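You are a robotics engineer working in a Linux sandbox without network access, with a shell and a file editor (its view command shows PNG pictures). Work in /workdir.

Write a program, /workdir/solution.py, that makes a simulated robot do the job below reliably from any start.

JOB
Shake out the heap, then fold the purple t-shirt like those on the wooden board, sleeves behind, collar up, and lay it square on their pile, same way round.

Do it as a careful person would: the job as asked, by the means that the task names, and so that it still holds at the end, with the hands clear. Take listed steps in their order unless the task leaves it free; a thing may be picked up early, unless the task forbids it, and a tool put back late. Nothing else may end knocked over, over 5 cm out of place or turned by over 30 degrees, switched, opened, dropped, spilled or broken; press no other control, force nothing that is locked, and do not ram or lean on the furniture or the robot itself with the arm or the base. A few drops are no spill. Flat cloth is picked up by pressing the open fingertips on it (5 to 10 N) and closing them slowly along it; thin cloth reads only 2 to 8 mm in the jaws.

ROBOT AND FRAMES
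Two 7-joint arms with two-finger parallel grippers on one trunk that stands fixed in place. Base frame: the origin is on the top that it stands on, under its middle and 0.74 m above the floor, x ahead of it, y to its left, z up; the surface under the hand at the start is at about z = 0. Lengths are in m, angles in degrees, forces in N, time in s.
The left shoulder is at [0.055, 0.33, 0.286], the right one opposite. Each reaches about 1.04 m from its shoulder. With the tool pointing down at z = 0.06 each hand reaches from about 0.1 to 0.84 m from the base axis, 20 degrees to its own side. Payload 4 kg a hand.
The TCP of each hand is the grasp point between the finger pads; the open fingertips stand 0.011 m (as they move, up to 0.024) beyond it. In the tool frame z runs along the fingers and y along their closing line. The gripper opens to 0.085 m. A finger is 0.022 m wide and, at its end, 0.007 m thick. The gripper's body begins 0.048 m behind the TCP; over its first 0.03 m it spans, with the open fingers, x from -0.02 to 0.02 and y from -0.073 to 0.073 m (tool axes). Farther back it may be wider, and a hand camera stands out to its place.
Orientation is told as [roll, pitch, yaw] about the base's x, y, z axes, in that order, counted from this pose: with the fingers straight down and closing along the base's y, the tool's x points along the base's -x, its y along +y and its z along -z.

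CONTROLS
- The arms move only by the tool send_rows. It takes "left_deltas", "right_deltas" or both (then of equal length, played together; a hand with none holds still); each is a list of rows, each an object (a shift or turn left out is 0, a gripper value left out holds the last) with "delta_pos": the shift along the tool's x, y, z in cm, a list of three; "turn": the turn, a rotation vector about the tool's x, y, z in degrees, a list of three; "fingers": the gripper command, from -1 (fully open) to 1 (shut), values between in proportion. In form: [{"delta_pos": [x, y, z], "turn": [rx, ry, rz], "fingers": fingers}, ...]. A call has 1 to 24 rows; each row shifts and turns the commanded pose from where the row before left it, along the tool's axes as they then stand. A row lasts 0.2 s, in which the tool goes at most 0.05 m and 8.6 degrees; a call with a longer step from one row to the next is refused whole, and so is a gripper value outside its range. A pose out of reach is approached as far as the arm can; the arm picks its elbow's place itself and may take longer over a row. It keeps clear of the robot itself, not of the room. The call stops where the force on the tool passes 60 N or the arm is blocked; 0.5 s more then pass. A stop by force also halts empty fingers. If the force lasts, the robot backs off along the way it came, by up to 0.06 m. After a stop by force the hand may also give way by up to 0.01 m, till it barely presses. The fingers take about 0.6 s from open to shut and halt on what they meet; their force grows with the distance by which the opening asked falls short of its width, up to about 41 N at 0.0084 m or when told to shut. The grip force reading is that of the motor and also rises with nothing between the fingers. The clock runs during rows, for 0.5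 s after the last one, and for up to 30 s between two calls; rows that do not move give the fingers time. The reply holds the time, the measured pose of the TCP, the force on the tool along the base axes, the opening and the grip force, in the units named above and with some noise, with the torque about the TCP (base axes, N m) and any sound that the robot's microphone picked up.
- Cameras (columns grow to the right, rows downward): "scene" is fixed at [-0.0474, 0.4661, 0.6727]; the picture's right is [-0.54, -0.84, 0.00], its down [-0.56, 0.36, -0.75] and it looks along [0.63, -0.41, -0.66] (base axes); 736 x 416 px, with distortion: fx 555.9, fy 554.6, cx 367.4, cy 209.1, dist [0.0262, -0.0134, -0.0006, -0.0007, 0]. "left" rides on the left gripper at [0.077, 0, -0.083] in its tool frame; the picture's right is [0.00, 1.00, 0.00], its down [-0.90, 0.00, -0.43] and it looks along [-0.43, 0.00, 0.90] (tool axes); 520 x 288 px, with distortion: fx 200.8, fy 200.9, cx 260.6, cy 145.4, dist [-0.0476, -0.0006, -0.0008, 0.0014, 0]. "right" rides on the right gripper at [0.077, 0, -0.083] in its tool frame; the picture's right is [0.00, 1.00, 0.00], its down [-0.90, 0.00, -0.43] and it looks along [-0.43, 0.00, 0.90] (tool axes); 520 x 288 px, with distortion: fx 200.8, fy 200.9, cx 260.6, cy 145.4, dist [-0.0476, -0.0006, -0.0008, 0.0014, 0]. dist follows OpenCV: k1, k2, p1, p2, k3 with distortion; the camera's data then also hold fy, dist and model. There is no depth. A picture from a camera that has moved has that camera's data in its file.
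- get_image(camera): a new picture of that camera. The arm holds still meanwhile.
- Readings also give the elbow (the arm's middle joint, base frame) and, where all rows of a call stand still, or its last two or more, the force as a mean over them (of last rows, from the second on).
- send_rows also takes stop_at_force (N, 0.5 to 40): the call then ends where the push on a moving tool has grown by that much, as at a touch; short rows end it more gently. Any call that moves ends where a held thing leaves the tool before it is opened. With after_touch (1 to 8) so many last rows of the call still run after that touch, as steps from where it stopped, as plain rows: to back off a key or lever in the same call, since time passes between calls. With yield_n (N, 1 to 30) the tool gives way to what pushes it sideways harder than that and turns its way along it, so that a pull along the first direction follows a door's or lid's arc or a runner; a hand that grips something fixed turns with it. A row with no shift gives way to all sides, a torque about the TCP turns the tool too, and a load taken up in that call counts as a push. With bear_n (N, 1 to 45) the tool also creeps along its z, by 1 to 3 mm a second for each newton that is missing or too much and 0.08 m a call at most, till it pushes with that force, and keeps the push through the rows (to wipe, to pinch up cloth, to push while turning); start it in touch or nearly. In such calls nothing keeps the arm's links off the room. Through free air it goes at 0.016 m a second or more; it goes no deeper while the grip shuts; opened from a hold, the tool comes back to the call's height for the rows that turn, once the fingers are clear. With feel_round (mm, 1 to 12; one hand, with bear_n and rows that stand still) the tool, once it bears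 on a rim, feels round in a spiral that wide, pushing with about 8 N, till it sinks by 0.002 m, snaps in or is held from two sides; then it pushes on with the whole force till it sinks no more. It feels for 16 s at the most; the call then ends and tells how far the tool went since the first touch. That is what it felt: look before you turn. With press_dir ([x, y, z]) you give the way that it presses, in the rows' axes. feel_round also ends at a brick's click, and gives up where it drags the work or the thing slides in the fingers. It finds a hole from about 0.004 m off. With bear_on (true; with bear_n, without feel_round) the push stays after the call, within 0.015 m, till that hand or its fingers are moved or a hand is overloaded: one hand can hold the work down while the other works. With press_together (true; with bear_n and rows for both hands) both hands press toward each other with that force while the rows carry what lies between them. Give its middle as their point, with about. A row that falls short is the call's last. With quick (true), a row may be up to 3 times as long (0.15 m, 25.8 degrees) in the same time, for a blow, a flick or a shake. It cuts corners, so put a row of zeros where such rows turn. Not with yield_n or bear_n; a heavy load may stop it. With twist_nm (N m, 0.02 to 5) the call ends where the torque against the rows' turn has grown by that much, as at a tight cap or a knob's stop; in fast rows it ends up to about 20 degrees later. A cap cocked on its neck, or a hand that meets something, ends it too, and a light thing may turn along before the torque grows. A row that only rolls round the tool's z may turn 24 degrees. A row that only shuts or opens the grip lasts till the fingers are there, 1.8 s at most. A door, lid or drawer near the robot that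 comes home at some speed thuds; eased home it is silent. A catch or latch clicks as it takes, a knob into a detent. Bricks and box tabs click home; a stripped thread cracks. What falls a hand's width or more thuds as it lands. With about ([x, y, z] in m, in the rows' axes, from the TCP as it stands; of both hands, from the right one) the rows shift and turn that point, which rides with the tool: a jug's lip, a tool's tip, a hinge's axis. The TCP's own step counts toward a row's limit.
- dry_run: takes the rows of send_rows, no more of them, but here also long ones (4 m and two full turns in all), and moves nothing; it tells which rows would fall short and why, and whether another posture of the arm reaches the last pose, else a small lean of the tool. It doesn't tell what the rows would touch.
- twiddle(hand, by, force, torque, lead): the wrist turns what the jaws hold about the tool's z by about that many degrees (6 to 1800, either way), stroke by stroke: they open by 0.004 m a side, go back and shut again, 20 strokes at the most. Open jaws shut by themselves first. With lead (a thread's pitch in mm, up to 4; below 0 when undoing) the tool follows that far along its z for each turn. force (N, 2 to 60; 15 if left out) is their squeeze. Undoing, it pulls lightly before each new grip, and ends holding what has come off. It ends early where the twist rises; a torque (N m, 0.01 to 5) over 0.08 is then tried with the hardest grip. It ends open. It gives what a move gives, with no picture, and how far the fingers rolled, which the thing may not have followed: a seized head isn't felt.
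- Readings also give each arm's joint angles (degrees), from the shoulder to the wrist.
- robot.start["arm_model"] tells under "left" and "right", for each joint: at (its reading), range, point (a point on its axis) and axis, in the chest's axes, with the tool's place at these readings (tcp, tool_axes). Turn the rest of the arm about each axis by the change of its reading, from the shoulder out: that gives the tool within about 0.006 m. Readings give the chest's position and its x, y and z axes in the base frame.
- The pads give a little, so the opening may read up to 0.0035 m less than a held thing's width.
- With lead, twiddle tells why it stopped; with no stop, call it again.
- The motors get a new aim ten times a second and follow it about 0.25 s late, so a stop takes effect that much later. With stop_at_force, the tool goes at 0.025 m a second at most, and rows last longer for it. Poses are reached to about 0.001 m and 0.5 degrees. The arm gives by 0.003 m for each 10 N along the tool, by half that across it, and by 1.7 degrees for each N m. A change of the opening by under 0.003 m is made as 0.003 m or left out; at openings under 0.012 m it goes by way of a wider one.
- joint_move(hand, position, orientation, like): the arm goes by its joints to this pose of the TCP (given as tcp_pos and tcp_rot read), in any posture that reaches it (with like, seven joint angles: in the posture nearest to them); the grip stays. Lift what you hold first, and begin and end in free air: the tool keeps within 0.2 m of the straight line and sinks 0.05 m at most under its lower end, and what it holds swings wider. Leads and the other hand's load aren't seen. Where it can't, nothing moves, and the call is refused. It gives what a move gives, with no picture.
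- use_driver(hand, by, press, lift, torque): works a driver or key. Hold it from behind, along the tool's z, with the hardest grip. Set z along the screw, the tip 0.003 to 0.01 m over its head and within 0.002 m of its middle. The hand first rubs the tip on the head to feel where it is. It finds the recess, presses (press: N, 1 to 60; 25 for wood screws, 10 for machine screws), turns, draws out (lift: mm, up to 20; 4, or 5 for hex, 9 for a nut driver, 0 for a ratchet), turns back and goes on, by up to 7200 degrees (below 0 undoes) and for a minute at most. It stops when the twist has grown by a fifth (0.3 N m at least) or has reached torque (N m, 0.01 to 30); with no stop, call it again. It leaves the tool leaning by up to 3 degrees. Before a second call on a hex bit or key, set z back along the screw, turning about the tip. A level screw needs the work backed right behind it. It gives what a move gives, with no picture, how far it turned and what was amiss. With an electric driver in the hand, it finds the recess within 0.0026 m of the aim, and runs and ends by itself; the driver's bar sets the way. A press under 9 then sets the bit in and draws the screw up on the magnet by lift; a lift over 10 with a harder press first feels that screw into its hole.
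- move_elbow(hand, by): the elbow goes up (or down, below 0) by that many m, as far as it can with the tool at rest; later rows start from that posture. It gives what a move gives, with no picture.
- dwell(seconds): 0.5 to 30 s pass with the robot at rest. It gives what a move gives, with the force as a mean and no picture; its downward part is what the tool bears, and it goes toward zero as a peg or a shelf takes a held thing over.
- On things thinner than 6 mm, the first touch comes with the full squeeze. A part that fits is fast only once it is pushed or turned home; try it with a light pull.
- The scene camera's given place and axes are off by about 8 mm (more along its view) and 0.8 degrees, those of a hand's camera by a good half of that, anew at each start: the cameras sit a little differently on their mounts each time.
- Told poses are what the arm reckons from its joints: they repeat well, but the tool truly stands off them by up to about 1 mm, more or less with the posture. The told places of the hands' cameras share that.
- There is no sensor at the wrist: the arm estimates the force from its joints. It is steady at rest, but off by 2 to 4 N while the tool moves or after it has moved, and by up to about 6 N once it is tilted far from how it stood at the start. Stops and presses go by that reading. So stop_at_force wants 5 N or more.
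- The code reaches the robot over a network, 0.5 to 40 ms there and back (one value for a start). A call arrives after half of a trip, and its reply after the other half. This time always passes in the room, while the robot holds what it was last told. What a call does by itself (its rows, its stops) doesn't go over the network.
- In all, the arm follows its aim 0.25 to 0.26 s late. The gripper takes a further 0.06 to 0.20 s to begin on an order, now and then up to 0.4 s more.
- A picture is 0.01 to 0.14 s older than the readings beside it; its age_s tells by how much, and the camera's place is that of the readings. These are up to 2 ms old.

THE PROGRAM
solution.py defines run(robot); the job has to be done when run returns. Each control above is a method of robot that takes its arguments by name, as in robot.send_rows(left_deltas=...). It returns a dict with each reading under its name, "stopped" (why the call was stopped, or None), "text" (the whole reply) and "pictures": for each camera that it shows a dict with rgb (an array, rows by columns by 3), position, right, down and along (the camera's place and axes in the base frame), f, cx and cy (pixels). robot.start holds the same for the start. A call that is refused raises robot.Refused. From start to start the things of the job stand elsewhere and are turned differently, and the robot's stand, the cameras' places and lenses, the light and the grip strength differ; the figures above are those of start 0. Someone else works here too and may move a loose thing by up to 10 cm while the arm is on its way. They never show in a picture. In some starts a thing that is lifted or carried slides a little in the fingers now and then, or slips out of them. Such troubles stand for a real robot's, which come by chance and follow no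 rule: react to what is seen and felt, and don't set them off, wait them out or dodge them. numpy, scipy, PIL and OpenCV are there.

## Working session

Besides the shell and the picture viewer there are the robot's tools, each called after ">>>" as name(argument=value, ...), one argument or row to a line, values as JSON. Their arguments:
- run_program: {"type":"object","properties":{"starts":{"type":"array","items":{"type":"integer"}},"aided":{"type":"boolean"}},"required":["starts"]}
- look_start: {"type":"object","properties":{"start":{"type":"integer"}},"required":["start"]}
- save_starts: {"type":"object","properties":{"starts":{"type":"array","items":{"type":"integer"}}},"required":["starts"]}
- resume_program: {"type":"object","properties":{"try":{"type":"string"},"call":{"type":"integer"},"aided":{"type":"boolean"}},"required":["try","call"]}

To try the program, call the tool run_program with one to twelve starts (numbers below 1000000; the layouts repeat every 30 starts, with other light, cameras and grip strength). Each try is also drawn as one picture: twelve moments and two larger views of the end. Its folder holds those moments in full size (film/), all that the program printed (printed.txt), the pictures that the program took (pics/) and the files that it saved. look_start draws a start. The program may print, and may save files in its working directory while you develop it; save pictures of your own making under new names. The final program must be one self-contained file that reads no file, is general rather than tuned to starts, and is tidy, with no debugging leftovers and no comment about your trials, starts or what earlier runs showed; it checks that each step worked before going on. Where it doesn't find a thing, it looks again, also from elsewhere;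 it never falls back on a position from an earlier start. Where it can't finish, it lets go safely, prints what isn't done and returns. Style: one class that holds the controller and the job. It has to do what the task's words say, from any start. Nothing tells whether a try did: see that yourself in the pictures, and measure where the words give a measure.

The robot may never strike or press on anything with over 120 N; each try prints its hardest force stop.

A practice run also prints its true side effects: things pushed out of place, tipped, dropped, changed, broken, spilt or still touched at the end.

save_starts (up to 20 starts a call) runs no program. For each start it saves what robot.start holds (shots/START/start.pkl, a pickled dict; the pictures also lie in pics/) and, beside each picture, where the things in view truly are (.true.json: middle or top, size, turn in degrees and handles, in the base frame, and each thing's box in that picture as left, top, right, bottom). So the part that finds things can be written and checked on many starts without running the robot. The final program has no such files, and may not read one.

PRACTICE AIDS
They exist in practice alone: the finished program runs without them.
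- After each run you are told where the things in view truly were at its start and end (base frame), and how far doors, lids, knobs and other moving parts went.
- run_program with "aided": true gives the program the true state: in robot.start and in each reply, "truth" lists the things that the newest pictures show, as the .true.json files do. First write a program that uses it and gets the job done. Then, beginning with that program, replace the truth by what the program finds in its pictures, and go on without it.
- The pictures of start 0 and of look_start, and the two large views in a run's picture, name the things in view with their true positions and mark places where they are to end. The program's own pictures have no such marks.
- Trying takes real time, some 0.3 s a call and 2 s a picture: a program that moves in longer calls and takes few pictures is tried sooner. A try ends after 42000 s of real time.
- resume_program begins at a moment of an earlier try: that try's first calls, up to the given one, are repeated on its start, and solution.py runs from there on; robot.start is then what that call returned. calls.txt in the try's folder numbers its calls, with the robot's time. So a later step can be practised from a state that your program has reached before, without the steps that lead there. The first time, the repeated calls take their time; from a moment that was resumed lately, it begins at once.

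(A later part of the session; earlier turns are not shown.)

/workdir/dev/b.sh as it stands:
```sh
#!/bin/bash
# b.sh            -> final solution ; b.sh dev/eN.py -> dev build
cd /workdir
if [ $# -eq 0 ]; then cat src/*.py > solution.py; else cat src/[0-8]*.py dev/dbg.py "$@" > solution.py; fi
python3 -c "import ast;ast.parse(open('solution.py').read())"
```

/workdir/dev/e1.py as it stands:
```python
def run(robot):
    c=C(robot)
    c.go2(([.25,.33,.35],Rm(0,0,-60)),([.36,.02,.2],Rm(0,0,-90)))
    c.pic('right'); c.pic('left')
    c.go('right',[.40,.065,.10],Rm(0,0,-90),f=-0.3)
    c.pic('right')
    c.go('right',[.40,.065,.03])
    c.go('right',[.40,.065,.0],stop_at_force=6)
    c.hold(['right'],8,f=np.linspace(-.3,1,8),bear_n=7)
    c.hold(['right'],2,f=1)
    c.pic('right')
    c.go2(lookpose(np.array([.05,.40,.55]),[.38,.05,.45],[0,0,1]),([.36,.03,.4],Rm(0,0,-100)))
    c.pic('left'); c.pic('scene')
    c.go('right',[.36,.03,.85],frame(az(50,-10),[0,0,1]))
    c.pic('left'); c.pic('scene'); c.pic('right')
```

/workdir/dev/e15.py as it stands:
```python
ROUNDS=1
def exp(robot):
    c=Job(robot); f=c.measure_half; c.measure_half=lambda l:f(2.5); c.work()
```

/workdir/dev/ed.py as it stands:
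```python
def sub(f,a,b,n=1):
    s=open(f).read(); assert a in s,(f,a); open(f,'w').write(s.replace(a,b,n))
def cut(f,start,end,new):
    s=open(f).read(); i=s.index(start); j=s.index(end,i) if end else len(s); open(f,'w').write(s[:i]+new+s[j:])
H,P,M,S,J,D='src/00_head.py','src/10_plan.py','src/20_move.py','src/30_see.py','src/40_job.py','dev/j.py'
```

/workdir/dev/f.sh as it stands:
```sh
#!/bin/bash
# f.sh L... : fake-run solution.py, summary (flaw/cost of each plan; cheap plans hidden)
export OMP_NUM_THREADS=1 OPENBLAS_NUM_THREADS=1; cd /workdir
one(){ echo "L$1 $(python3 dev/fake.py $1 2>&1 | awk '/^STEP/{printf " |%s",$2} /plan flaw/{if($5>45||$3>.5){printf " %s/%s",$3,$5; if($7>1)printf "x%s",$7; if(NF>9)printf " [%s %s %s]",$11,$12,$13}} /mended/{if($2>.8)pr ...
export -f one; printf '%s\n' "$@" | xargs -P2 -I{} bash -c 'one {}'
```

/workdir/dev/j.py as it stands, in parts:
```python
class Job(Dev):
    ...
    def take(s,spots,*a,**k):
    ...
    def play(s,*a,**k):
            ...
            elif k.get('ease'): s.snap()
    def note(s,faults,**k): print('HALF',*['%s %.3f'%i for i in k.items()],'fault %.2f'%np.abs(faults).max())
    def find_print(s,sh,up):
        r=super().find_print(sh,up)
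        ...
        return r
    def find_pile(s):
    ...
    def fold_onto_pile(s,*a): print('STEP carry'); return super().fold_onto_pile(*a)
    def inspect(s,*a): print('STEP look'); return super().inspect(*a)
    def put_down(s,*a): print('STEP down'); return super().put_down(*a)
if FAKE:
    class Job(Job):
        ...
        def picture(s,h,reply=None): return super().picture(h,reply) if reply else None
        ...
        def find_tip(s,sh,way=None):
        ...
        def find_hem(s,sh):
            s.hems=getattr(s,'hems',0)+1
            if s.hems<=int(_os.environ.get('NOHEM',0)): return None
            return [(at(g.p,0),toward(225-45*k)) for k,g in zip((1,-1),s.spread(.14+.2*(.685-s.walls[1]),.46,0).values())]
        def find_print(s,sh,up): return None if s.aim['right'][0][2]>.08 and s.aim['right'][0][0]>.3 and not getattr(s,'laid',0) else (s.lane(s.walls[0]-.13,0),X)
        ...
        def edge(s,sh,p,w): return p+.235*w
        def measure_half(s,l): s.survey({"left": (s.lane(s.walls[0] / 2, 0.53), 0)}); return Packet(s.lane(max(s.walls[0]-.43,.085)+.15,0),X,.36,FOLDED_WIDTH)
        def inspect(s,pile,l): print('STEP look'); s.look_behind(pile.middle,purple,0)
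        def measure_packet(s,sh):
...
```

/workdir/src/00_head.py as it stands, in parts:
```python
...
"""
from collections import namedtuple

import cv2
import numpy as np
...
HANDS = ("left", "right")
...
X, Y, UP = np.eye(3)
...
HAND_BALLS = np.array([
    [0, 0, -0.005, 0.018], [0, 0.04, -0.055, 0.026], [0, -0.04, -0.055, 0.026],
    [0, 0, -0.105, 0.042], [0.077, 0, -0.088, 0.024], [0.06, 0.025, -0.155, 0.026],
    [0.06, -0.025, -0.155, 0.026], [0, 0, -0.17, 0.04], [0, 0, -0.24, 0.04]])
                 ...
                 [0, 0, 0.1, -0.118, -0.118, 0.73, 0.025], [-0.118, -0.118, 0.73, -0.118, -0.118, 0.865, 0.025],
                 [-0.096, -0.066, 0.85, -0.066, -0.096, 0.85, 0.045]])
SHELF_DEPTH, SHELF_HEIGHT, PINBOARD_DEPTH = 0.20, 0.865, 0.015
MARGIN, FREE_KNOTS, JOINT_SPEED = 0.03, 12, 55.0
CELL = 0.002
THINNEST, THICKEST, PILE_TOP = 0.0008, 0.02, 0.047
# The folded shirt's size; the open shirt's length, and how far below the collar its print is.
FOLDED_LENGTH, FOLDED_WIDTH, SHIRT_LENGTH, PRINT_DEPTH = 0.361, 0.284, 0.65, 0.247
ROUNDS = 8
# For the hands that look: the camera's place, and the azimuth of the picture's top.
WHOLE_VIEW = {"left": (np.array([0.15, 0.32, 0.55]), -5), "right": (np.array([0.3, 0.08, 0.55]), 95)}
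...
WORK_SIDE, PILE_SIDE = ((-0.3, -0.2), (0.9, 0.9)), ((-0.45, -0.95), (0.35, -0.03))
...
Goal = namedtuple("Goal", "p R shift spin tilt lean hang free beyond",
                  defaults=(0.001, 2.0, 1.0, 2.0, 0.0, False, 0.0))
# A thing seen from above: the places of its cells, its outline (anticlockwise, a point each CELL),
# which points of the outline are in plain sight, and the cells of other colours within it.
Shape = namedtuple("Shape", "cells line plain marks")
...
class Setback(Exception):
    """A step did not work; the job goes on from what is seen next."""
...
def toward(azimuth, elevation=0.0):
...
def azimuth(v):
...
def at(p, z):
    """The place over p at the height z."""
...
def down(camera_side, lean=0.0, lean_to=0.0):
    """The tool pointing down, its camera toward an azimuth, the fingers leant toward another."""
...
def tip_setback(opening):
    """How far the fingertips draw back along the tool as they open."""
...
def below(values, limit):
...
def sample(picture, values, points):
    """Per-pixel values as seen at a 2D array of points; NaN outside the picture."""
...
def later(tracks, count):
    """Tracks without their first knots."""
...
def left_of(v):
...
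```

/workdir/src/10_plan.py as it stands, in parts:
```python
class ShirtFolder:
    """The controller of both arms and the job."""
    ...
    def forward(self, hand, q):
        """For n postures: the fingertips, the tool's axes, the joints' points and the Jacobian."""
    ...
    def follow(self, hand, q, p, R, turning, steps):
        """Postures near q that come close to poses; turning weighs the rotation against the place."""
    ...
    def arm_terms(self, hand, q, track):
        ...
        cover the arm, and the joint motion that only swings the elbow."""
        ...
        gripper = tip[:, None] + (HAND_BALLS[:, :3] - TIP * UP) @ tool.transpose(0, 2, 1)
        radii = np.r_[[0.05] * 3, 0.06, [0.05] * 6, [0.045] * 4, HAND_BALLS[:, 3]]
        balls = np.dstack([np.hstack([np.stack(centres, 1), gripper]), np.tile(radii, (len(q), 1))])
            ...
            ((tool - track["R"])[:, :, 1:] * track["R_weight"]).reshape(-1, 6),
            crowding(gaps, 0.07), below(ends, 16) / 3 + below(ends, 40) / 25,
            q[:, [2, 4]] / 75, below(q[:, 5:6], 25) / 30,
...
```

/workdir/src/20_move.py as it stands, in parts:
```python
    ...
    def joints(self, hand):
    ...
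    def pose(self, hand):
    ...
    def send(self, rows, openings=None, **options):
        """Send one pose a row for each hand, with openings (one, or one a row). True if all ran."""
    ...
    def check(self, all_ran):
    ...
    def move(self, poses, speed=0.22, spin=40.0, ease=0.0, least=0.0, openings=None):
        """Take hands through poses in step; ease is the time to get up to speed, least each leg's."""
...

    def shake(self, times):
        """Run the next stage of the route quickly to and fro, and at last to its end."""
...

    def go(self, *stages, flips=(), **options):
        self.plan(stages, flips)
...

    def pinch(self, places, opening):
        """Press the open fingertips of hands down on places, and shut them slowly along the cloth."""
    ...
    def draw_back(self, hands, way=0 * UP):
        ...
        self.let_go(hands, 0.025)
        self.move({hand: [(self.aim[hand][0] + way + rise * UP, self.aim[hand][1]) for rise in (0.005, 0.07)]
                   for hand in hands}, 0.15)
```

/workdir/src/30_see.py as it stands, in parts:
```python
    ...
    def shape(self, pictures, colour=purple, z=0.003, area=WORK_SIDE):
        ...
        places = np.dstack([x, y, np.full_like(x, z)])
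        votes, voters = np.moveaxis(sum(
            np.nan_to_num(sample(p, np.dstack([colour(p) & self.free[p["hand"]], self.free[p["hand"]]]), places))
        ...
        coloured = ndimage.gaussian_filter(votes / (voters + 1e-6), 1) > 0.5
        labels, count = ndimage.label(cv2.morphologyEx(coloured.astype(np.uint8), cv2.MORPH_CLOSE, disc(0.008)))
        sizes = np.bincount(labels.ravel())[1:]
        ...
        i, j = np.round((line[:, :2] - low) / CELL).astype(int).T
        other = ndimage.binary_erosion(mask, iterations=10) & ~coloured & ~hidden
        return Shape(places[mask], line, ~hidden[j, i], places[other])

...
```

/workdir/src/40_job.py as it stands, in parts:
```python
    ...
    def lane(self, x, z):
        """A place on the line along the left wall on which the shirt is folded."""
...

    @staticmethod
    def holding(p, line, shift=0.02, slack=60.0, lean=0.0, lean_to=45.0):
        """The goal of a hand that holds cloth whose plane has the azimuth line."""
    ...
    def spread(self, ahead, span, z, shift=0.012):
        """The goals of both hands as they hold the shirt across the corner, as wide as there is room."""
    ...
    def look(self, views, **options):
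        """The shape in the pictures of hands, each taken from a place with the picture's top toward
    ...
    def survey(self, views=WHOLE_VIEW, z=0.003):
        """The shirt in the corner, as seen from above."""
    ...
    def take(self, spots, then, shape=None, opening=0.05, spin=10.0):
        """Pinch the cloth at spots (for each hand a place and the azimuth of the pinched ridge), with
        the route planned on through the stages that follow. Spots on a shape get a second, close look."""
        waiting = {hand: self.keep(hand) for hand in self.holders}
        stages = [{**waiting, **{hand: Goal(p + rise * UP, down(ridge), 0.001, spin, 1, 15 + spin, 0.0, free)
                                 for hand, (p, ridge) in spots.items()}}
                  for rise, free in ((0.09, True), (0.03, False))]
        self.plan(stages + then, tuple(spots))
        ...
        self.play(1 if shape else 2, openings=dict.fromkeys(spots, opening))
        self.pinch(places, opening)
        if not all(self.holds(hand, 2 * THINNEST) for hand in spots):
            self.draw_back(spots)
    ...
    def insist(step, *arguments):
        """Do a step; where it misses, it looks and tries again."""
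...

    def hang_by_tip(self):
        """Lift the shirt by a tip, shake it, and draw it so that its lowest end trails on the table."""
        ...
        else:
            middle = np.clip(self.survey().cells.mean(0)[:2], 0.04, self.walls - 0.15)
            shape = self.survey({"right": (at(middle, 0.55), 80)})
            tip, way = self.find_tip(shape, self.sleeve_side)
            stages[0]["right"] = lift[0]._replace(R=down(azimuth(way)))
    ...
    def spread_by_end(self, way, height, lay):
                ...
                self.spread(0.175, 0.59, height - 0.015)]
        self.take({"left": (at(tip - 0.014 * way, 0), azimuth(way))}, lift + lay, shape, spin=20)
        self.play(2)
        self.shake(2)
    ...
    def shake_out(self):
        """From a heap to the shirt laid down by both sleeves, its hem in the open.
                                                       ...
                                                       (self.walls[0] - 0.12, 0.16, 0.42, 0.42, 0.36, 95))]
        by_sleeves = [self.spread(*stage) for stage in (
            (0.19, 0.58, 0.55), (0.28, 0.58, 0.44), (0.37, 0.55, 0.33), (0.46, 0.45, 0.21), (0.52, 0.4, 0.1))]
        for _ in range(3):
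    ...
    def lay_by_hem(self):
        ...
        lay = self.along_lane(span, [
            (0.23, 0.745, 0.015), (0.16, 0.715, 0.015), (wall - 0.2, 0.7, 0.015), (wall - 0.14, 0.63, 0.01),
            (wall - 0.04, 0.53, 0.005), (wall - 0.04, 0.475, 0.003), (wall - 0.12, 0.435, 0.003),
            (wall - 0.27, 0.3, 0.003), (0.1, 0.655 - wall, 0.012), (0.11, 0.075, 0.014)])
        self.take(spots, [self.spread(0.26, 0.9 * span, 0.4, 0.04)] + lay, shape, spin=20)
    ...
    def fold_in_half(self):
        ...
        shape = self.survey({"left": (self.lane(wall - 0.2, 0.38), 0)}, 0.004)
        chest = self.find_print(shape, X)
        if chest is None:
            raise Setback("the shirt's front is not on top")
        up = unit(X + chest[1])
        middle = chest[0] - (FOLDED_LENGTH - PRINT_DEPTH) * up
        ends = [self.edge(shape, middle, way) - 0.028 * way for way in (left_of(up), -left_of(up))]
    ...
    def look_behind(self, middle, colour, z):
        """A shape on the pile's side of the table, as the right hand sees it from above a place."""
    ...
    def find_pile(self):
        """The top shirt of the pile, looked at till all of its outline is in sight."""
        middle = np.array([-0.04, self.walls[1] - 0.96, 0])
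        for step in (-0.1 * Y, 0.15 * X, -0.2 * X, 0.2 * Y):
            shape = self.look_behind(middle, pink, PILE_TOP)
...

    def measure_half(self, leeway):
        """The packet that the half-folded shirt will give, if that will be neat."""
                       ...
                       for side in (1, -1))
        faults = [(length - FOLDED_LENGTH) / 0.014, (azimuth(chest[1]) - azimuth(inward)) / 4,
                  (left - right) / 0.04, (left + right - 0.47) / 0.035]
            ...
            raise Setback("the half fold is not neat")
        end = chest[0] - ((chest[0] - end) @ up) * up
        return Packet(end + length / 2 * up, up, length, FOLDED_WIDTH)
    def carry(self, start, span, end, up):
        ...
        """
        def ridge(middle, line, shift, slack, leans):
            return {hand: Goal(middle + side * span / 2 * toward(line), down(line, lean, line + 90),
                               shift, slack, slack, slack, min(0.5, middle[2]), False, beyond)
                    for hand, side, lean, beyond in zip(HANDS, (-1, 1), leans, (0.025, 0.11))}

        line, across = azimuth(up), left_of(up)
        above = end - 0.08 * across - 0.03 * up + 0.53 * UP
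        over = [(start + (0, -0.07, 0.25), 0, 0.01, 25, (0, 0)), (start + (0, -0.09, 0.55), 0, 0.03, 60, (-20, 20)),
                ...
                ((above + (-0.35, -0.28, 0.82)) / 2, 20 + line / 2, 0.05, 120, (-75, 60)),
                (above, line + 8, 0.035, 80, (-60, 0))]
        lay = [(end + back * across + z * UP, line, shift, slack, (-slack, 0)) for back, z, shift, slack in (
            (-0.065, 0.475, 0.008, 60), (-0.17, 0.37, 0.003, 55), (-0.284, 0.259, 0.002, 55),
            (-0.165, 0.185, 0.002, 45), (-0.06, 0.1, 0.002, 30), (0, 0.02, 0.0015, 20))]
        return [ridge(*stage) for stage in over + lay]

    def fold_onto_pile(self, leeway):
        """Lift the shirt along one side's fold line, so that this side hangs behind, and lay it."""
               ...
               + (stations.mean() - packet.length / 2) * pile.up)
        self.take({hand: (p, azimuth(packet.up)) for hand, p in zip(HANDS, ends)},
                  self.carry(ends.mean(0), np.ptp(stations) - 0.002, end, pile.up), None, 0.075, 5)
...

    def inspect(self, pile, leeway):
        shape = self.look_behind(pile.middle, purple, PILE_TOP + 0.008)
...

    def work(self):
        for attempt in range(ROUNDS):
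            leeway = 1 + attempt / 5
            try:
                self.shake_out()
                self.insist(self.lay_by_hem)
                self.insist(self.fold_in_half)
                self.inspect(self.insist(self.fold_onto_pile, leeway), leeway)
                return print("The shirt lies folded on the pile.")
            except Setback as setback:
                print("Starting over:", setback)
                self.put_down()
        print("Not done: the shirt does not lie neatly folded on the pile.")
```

```bash
cd /workdir && cp -r src old/src_ctx9a && cat > /tmp/p1.py <<'E'
exec(open('dev/ed.py').read())
sub(H,"[-0.096, -0.066, 0.85, -0.066, -0.096, 0.85, 0.045]","[-0.11, -0.052, 0.845, -0.066, -0.096, 0.85, 0.045]")
sub(H,"0.361, 0.284, 0.65, 0.247","0.361, 0.284, 0.65, 0.255")
sub(H,"from collections import namedtuple\n","from collections import namedtuple\nfrom contextlib import suppress\n")
sub(P,"radii = np.r_[[0.05] * 3, 0.06, [0.05] * 6, [0.045] * 4, HAND_BALLS[:, 3]]","radii = np.r_[[0.05] * 3, 0.06, [0.05] * 4, [0.06] * 2, [0.045] * 4, HAND_BALLS[:, 3]]")
sub(P,"below(ends, 16) / 3 + below(ends, 40) / 25","below(ends, JOINT_ROOM) / 3 + below(ends, 40) / 25")
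sub(H,"MARGIN, FREE_KNOTS, JOINT_SPEED = 0.03, 12, 55.0\n","MARGIN, FREE_KNOTS, JOINT_SPEED = 0.03, 12, 55.0\n# Nearer than this to the ends of its joints' ranges, an arm swings its elbow by itself.\nJOINT_ROOM = np.array([26, 16, 26, 16, 26, 16, 28])\n")
cut(M,"    def shake(self, times):","    def go(self",'''    def skip(self):
        """Strike the next stage off the route, and give the posture at its end."""
        Q, tracks, (count, *counts) = self.route
        self.route = Q[count:], later(tracks, count), counts
        return Q[count - 1]

    def shake(self, times):
        """Run the next stage of the route quickly to and fro, and at last to its end."""
        now = np.hstack([self.joints(hand) for hand in HANDS])
        path = now + (self.skip() - now) * np.array([0.5, 1, 0.5, 0] * times + [0.4, 0.8, 1])[:, None]
        self.check(self.send({hand: list(zip(*self.forward(hand, q)[:2]))
                              for hand, q in zip(HANDS, np.hsplit(path, 2))}, quick=True))

''')
sub(M,'''        self.move({hand: [(self.aim[hand][0] + way + rise * UP, self.aim[hand][1]) for rise in (0.005, 0.07)]
                   for hand in hands}, 0.15)
''','''        with suppress(Setback):
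            self.move({hand: [(self.aim[hand][0] + way + rise * UP, self.aim[hand][1])
                              for rise in (0.005, 0.07)] for hand in hands}, 0.15)
''')
sub(J,"for rise, free in ((0.09, True), (0.03, False))]","for rise, free in ((0.09, True), (0.03, False), (0.0, False))]")
sub(J,"        self.pinch(places, opening)\n","        self.skip()\n        self.pinch(places, opening)\n")
sub(J,'''(wall - 0.14, 0.63, 0.01),
            (wall - 0.04, 0.53, 0.005), (wall - 0.04, 0.475, 0.003), (wall - 0.12, 0.435, 0.003),
            (wall - 0.27, 0.3, 0.003), (0.1, 0.655 - wall, 0.012), (0.11, 0.075, 0.014)])''','''(wall - 0.12, 0.635, 0.01),
            (wall - 0.04, 0.55, 0.005), (wall - 0.04, 0.505, 0.003), (wall - 0.12, 0.465, 0.003),
            (wall - 0.27, 0.33, 0.003), (0.1, 0.685 - wall, 0.012), (0.11, 0.075, 0.014)])''')
sub(J,"+ lay, shape, spin=20)\n        self.sleeve_side = None","+ lay, shape, spin=30)\n        self.sleeve_side = None")
sub(J,"chest[0] - (FOLDED_LENGTH - PRINT_DEPTH) * up","chest[0] - (FOLDED_LENGTH - PRINT_DEPTH - 0.006) * up")
E
python3 /tmp/p1.py && dev/b.sh dev/j.py dev/e15.py && time dev/f.sh 0 1 2 3 4 5 6 7 8 9 10 11 12 13 14 15 16 17 18 19
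```

```text
L1  |tip |diag 0.38/58 |ab 0.18/59 |hem 0.59/418x7 |turn 0.20/75 |carry 0.38/530 |look
L0  |tip |diag 0.41/55 |ab 0.24/69 |hem 0.95/366x8 [15/64 LR4:3.3 RR0:1.8] |turn 0.19/75 |carry 0.54/625x2 |look
L2  |tip |diag 0.43/67 |ab 0.20/66 |hem 0.64/353x3 |turn 0.55/188x3 |carry 0.52/602 |look
L3  |tip |diag 0.41/59 |ab 0.18/76 |hem 0.59/303x3 |turn 0.66/261x2 |carry 0.61/647 |look
L4  |tip |diag 0.37/79 |ab 0.16/63 |hem 0.62/306x3 |turn 0.62/279 |carry 0.39/588 |look
L5  |tip |diag 0.41/54 |ab 0.17/49 |hem 0.44/265x4 |turn 0.20/77 |carry 0.63/768x3 |look
L7  |tip |diag 0.39/62 |ab 0.26/56 |hem 0.58/322x3 |turn 0.20/73 |carry 0.46/671x2 |look
L6  |tip |diag 0.40/57 |ab 0.23/99 0.31/56 |hem 1.69/1181x8 [35/63 Rpost9:6.8 Rlim5:4.3] Trying again: there is no room for a move |hem 0.94/690x8 [11/63 Llim3:5.6 Rlim3:4.3] m0.93 m0.93 m0.93 m0.94 |turn 0.17/79 |carry 0.62/459x4 |look
L8  |tip |diag 0.49/84 |ab 0.18/72 |hem 0.71/303x3 |turn 0.46/252x5 |carry 0.40/597 |look
L9  |tip |diag 0.36/54 |ab 0.18/83 0.33/50 |hem 0.70/307x3 |turn 0.42/163 |carry 0.39/667x2 |look
L10  |tip |diag 0.43/55 |ab 0.21/51 |hem 0.63/294x2 |turn 0.28/93 |carry 0.65/14x2 0.37/594x2 |look
L11  |tip |diag 0.43/80 |ab 0.17/71 |hem 0.53/367x3 |turn 0.20/76 |carry 0.63/794 |look
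L13  |tip |diag 0.41/71 |ab 0.20/64 |hem 0.64/322x3 |turn 0.47/213x2 |carry 0.52/59 0.50/61x2 0.40/608x3 |look
L12  |tip |diag 0.40/59 |ab 0.20/87 0.31/55 |hem 1.63/633x8 [36/62 Rp0:5.7 Rp1:2.4] Trying again: there is no room for a move |hem 0.93/636x8 [15/62 Llim3:5.5 Lpost9:1.9] m0.93 m0.93 m0.93 m0.94 |turn 0.18/77 |carry 0.53/719x4 |look
L14  |tip |diag 0.42/56 |ab 0.18/53 |hem 0.55/310x3 |turn 0.34/149x2 |carry 0.58/636x2 |look
L15  |tip |diag 0.43/58 |ab 0.25/52 |hem 0.62/286x2 |turn 0.28/93 |carry 0.55/686x2 |look
L16  |tip |diag 0.42/62 |ab 0.25/63 |hem 0.64/325x2 |turn 0.36/206 |carry 0.48/57 0.30/46 0.38/583x2 |look
L17  |tip |diag 0.50/89 |ab 0.22/70 |hem 0.69/350x3 |turn 0.38/217 |carry 0.14/47 0.51/61 0.41/59x3 0.55/632x3 |look
L18  |tip |diag 0.39/61 |ab 0.25/60 |hem 0.54/321x3 |turn 0.20/75 |carry 0.46/654x2 |look
L19  |tip |diag 0.36/53 |ab 0.20/89 0.31/51 |hem 0.69/393x3 |turn 0.41/162 |carry 0.47/617 |look
real	4m12.459s
user	8m1.092s
sys	0m6.691s
```

```bash
cd /workdir && cat > /tmp/p2.py <<'E'
exec(open('dev/ed.py').read())
sub(J,'''        by_sleeves = [self.spread(*stage) for stage in (
''','''        room = np.clip(0.7 * (self.walls.sum() - 0.98), 0, 0.05)
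        by_sleeves = [self.spread(ahead + room, span, z) for ahead, span, z in (
''')
sub(D,"return [(at(g.p,0),toward(225-45*k)) for k,g in zip((1,-1),s.spread(.14+.2*(.685-s.walls[1]),.46,0).values())]",
 "return [(at(g.p,0)+.012*k*toward(225),toward(228-45*k)) for k,g in zip((1,-1),s.spread(.195+np.clip(0.7*(s.walls.sum()-.98),0,.04),.46,0).values())]")
# the carry
sub(J,'''        def ridge(middle, line, shift, slack, leans):
            return {hand: Goal(middle + side * span / 2 * toward(line), down(line, lean, line + 90),
                               shift, slack, slack, slack, min(0.5, middle[2]), False, beyond)
                    for hand, side, lean, beyond in zip(HANDS, (-1, 1), leans, (0.025, 0.11))}
''','''        def ridge(middle, line, shift, slack, leans, skew=0):
            half = span / 2 * toward(line) + skew * (UP - across)
            return {hand: Goal(middle + side * half, down(line, lean, line + 90), shift, slack, slack, slack,
                               min(0.5, middle[2]), False, beyond)
                    for hand, side, lean, beyond in zip(HANDS, (-1, 1), leans, (0.025, 0.11))}
''')
cut(J,"        lay = [(end + back * across","        return [ridge(*stage)",'''        lay = [(end + back * across + z * UP, line, shift, slack, (-slack, 0), skew) for back, z, shift, slack, skew in (
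            (-0.065, 0.45, 0.008, 60, 0), (-0.17, 0.345, 0.003, 55, 0.004), (-0.27, 0.245, 0.002, 55, 0.008),
            (-0.16, 0.18, 0.002, 45, 0.002), (-0.06, 0.1, 0.002, 30, 0), (0, 0.02, 0.0015, 20, 0))]
''')
E
grep -n "0.475\|0.37, 0.003" src/40_job.py
```

```text
252:            (-0.065, 0.475, 0.008, 60), (-0.17, 0.37, 0.003, 55), (-0.284, 0.259, 0.002, 55),
```

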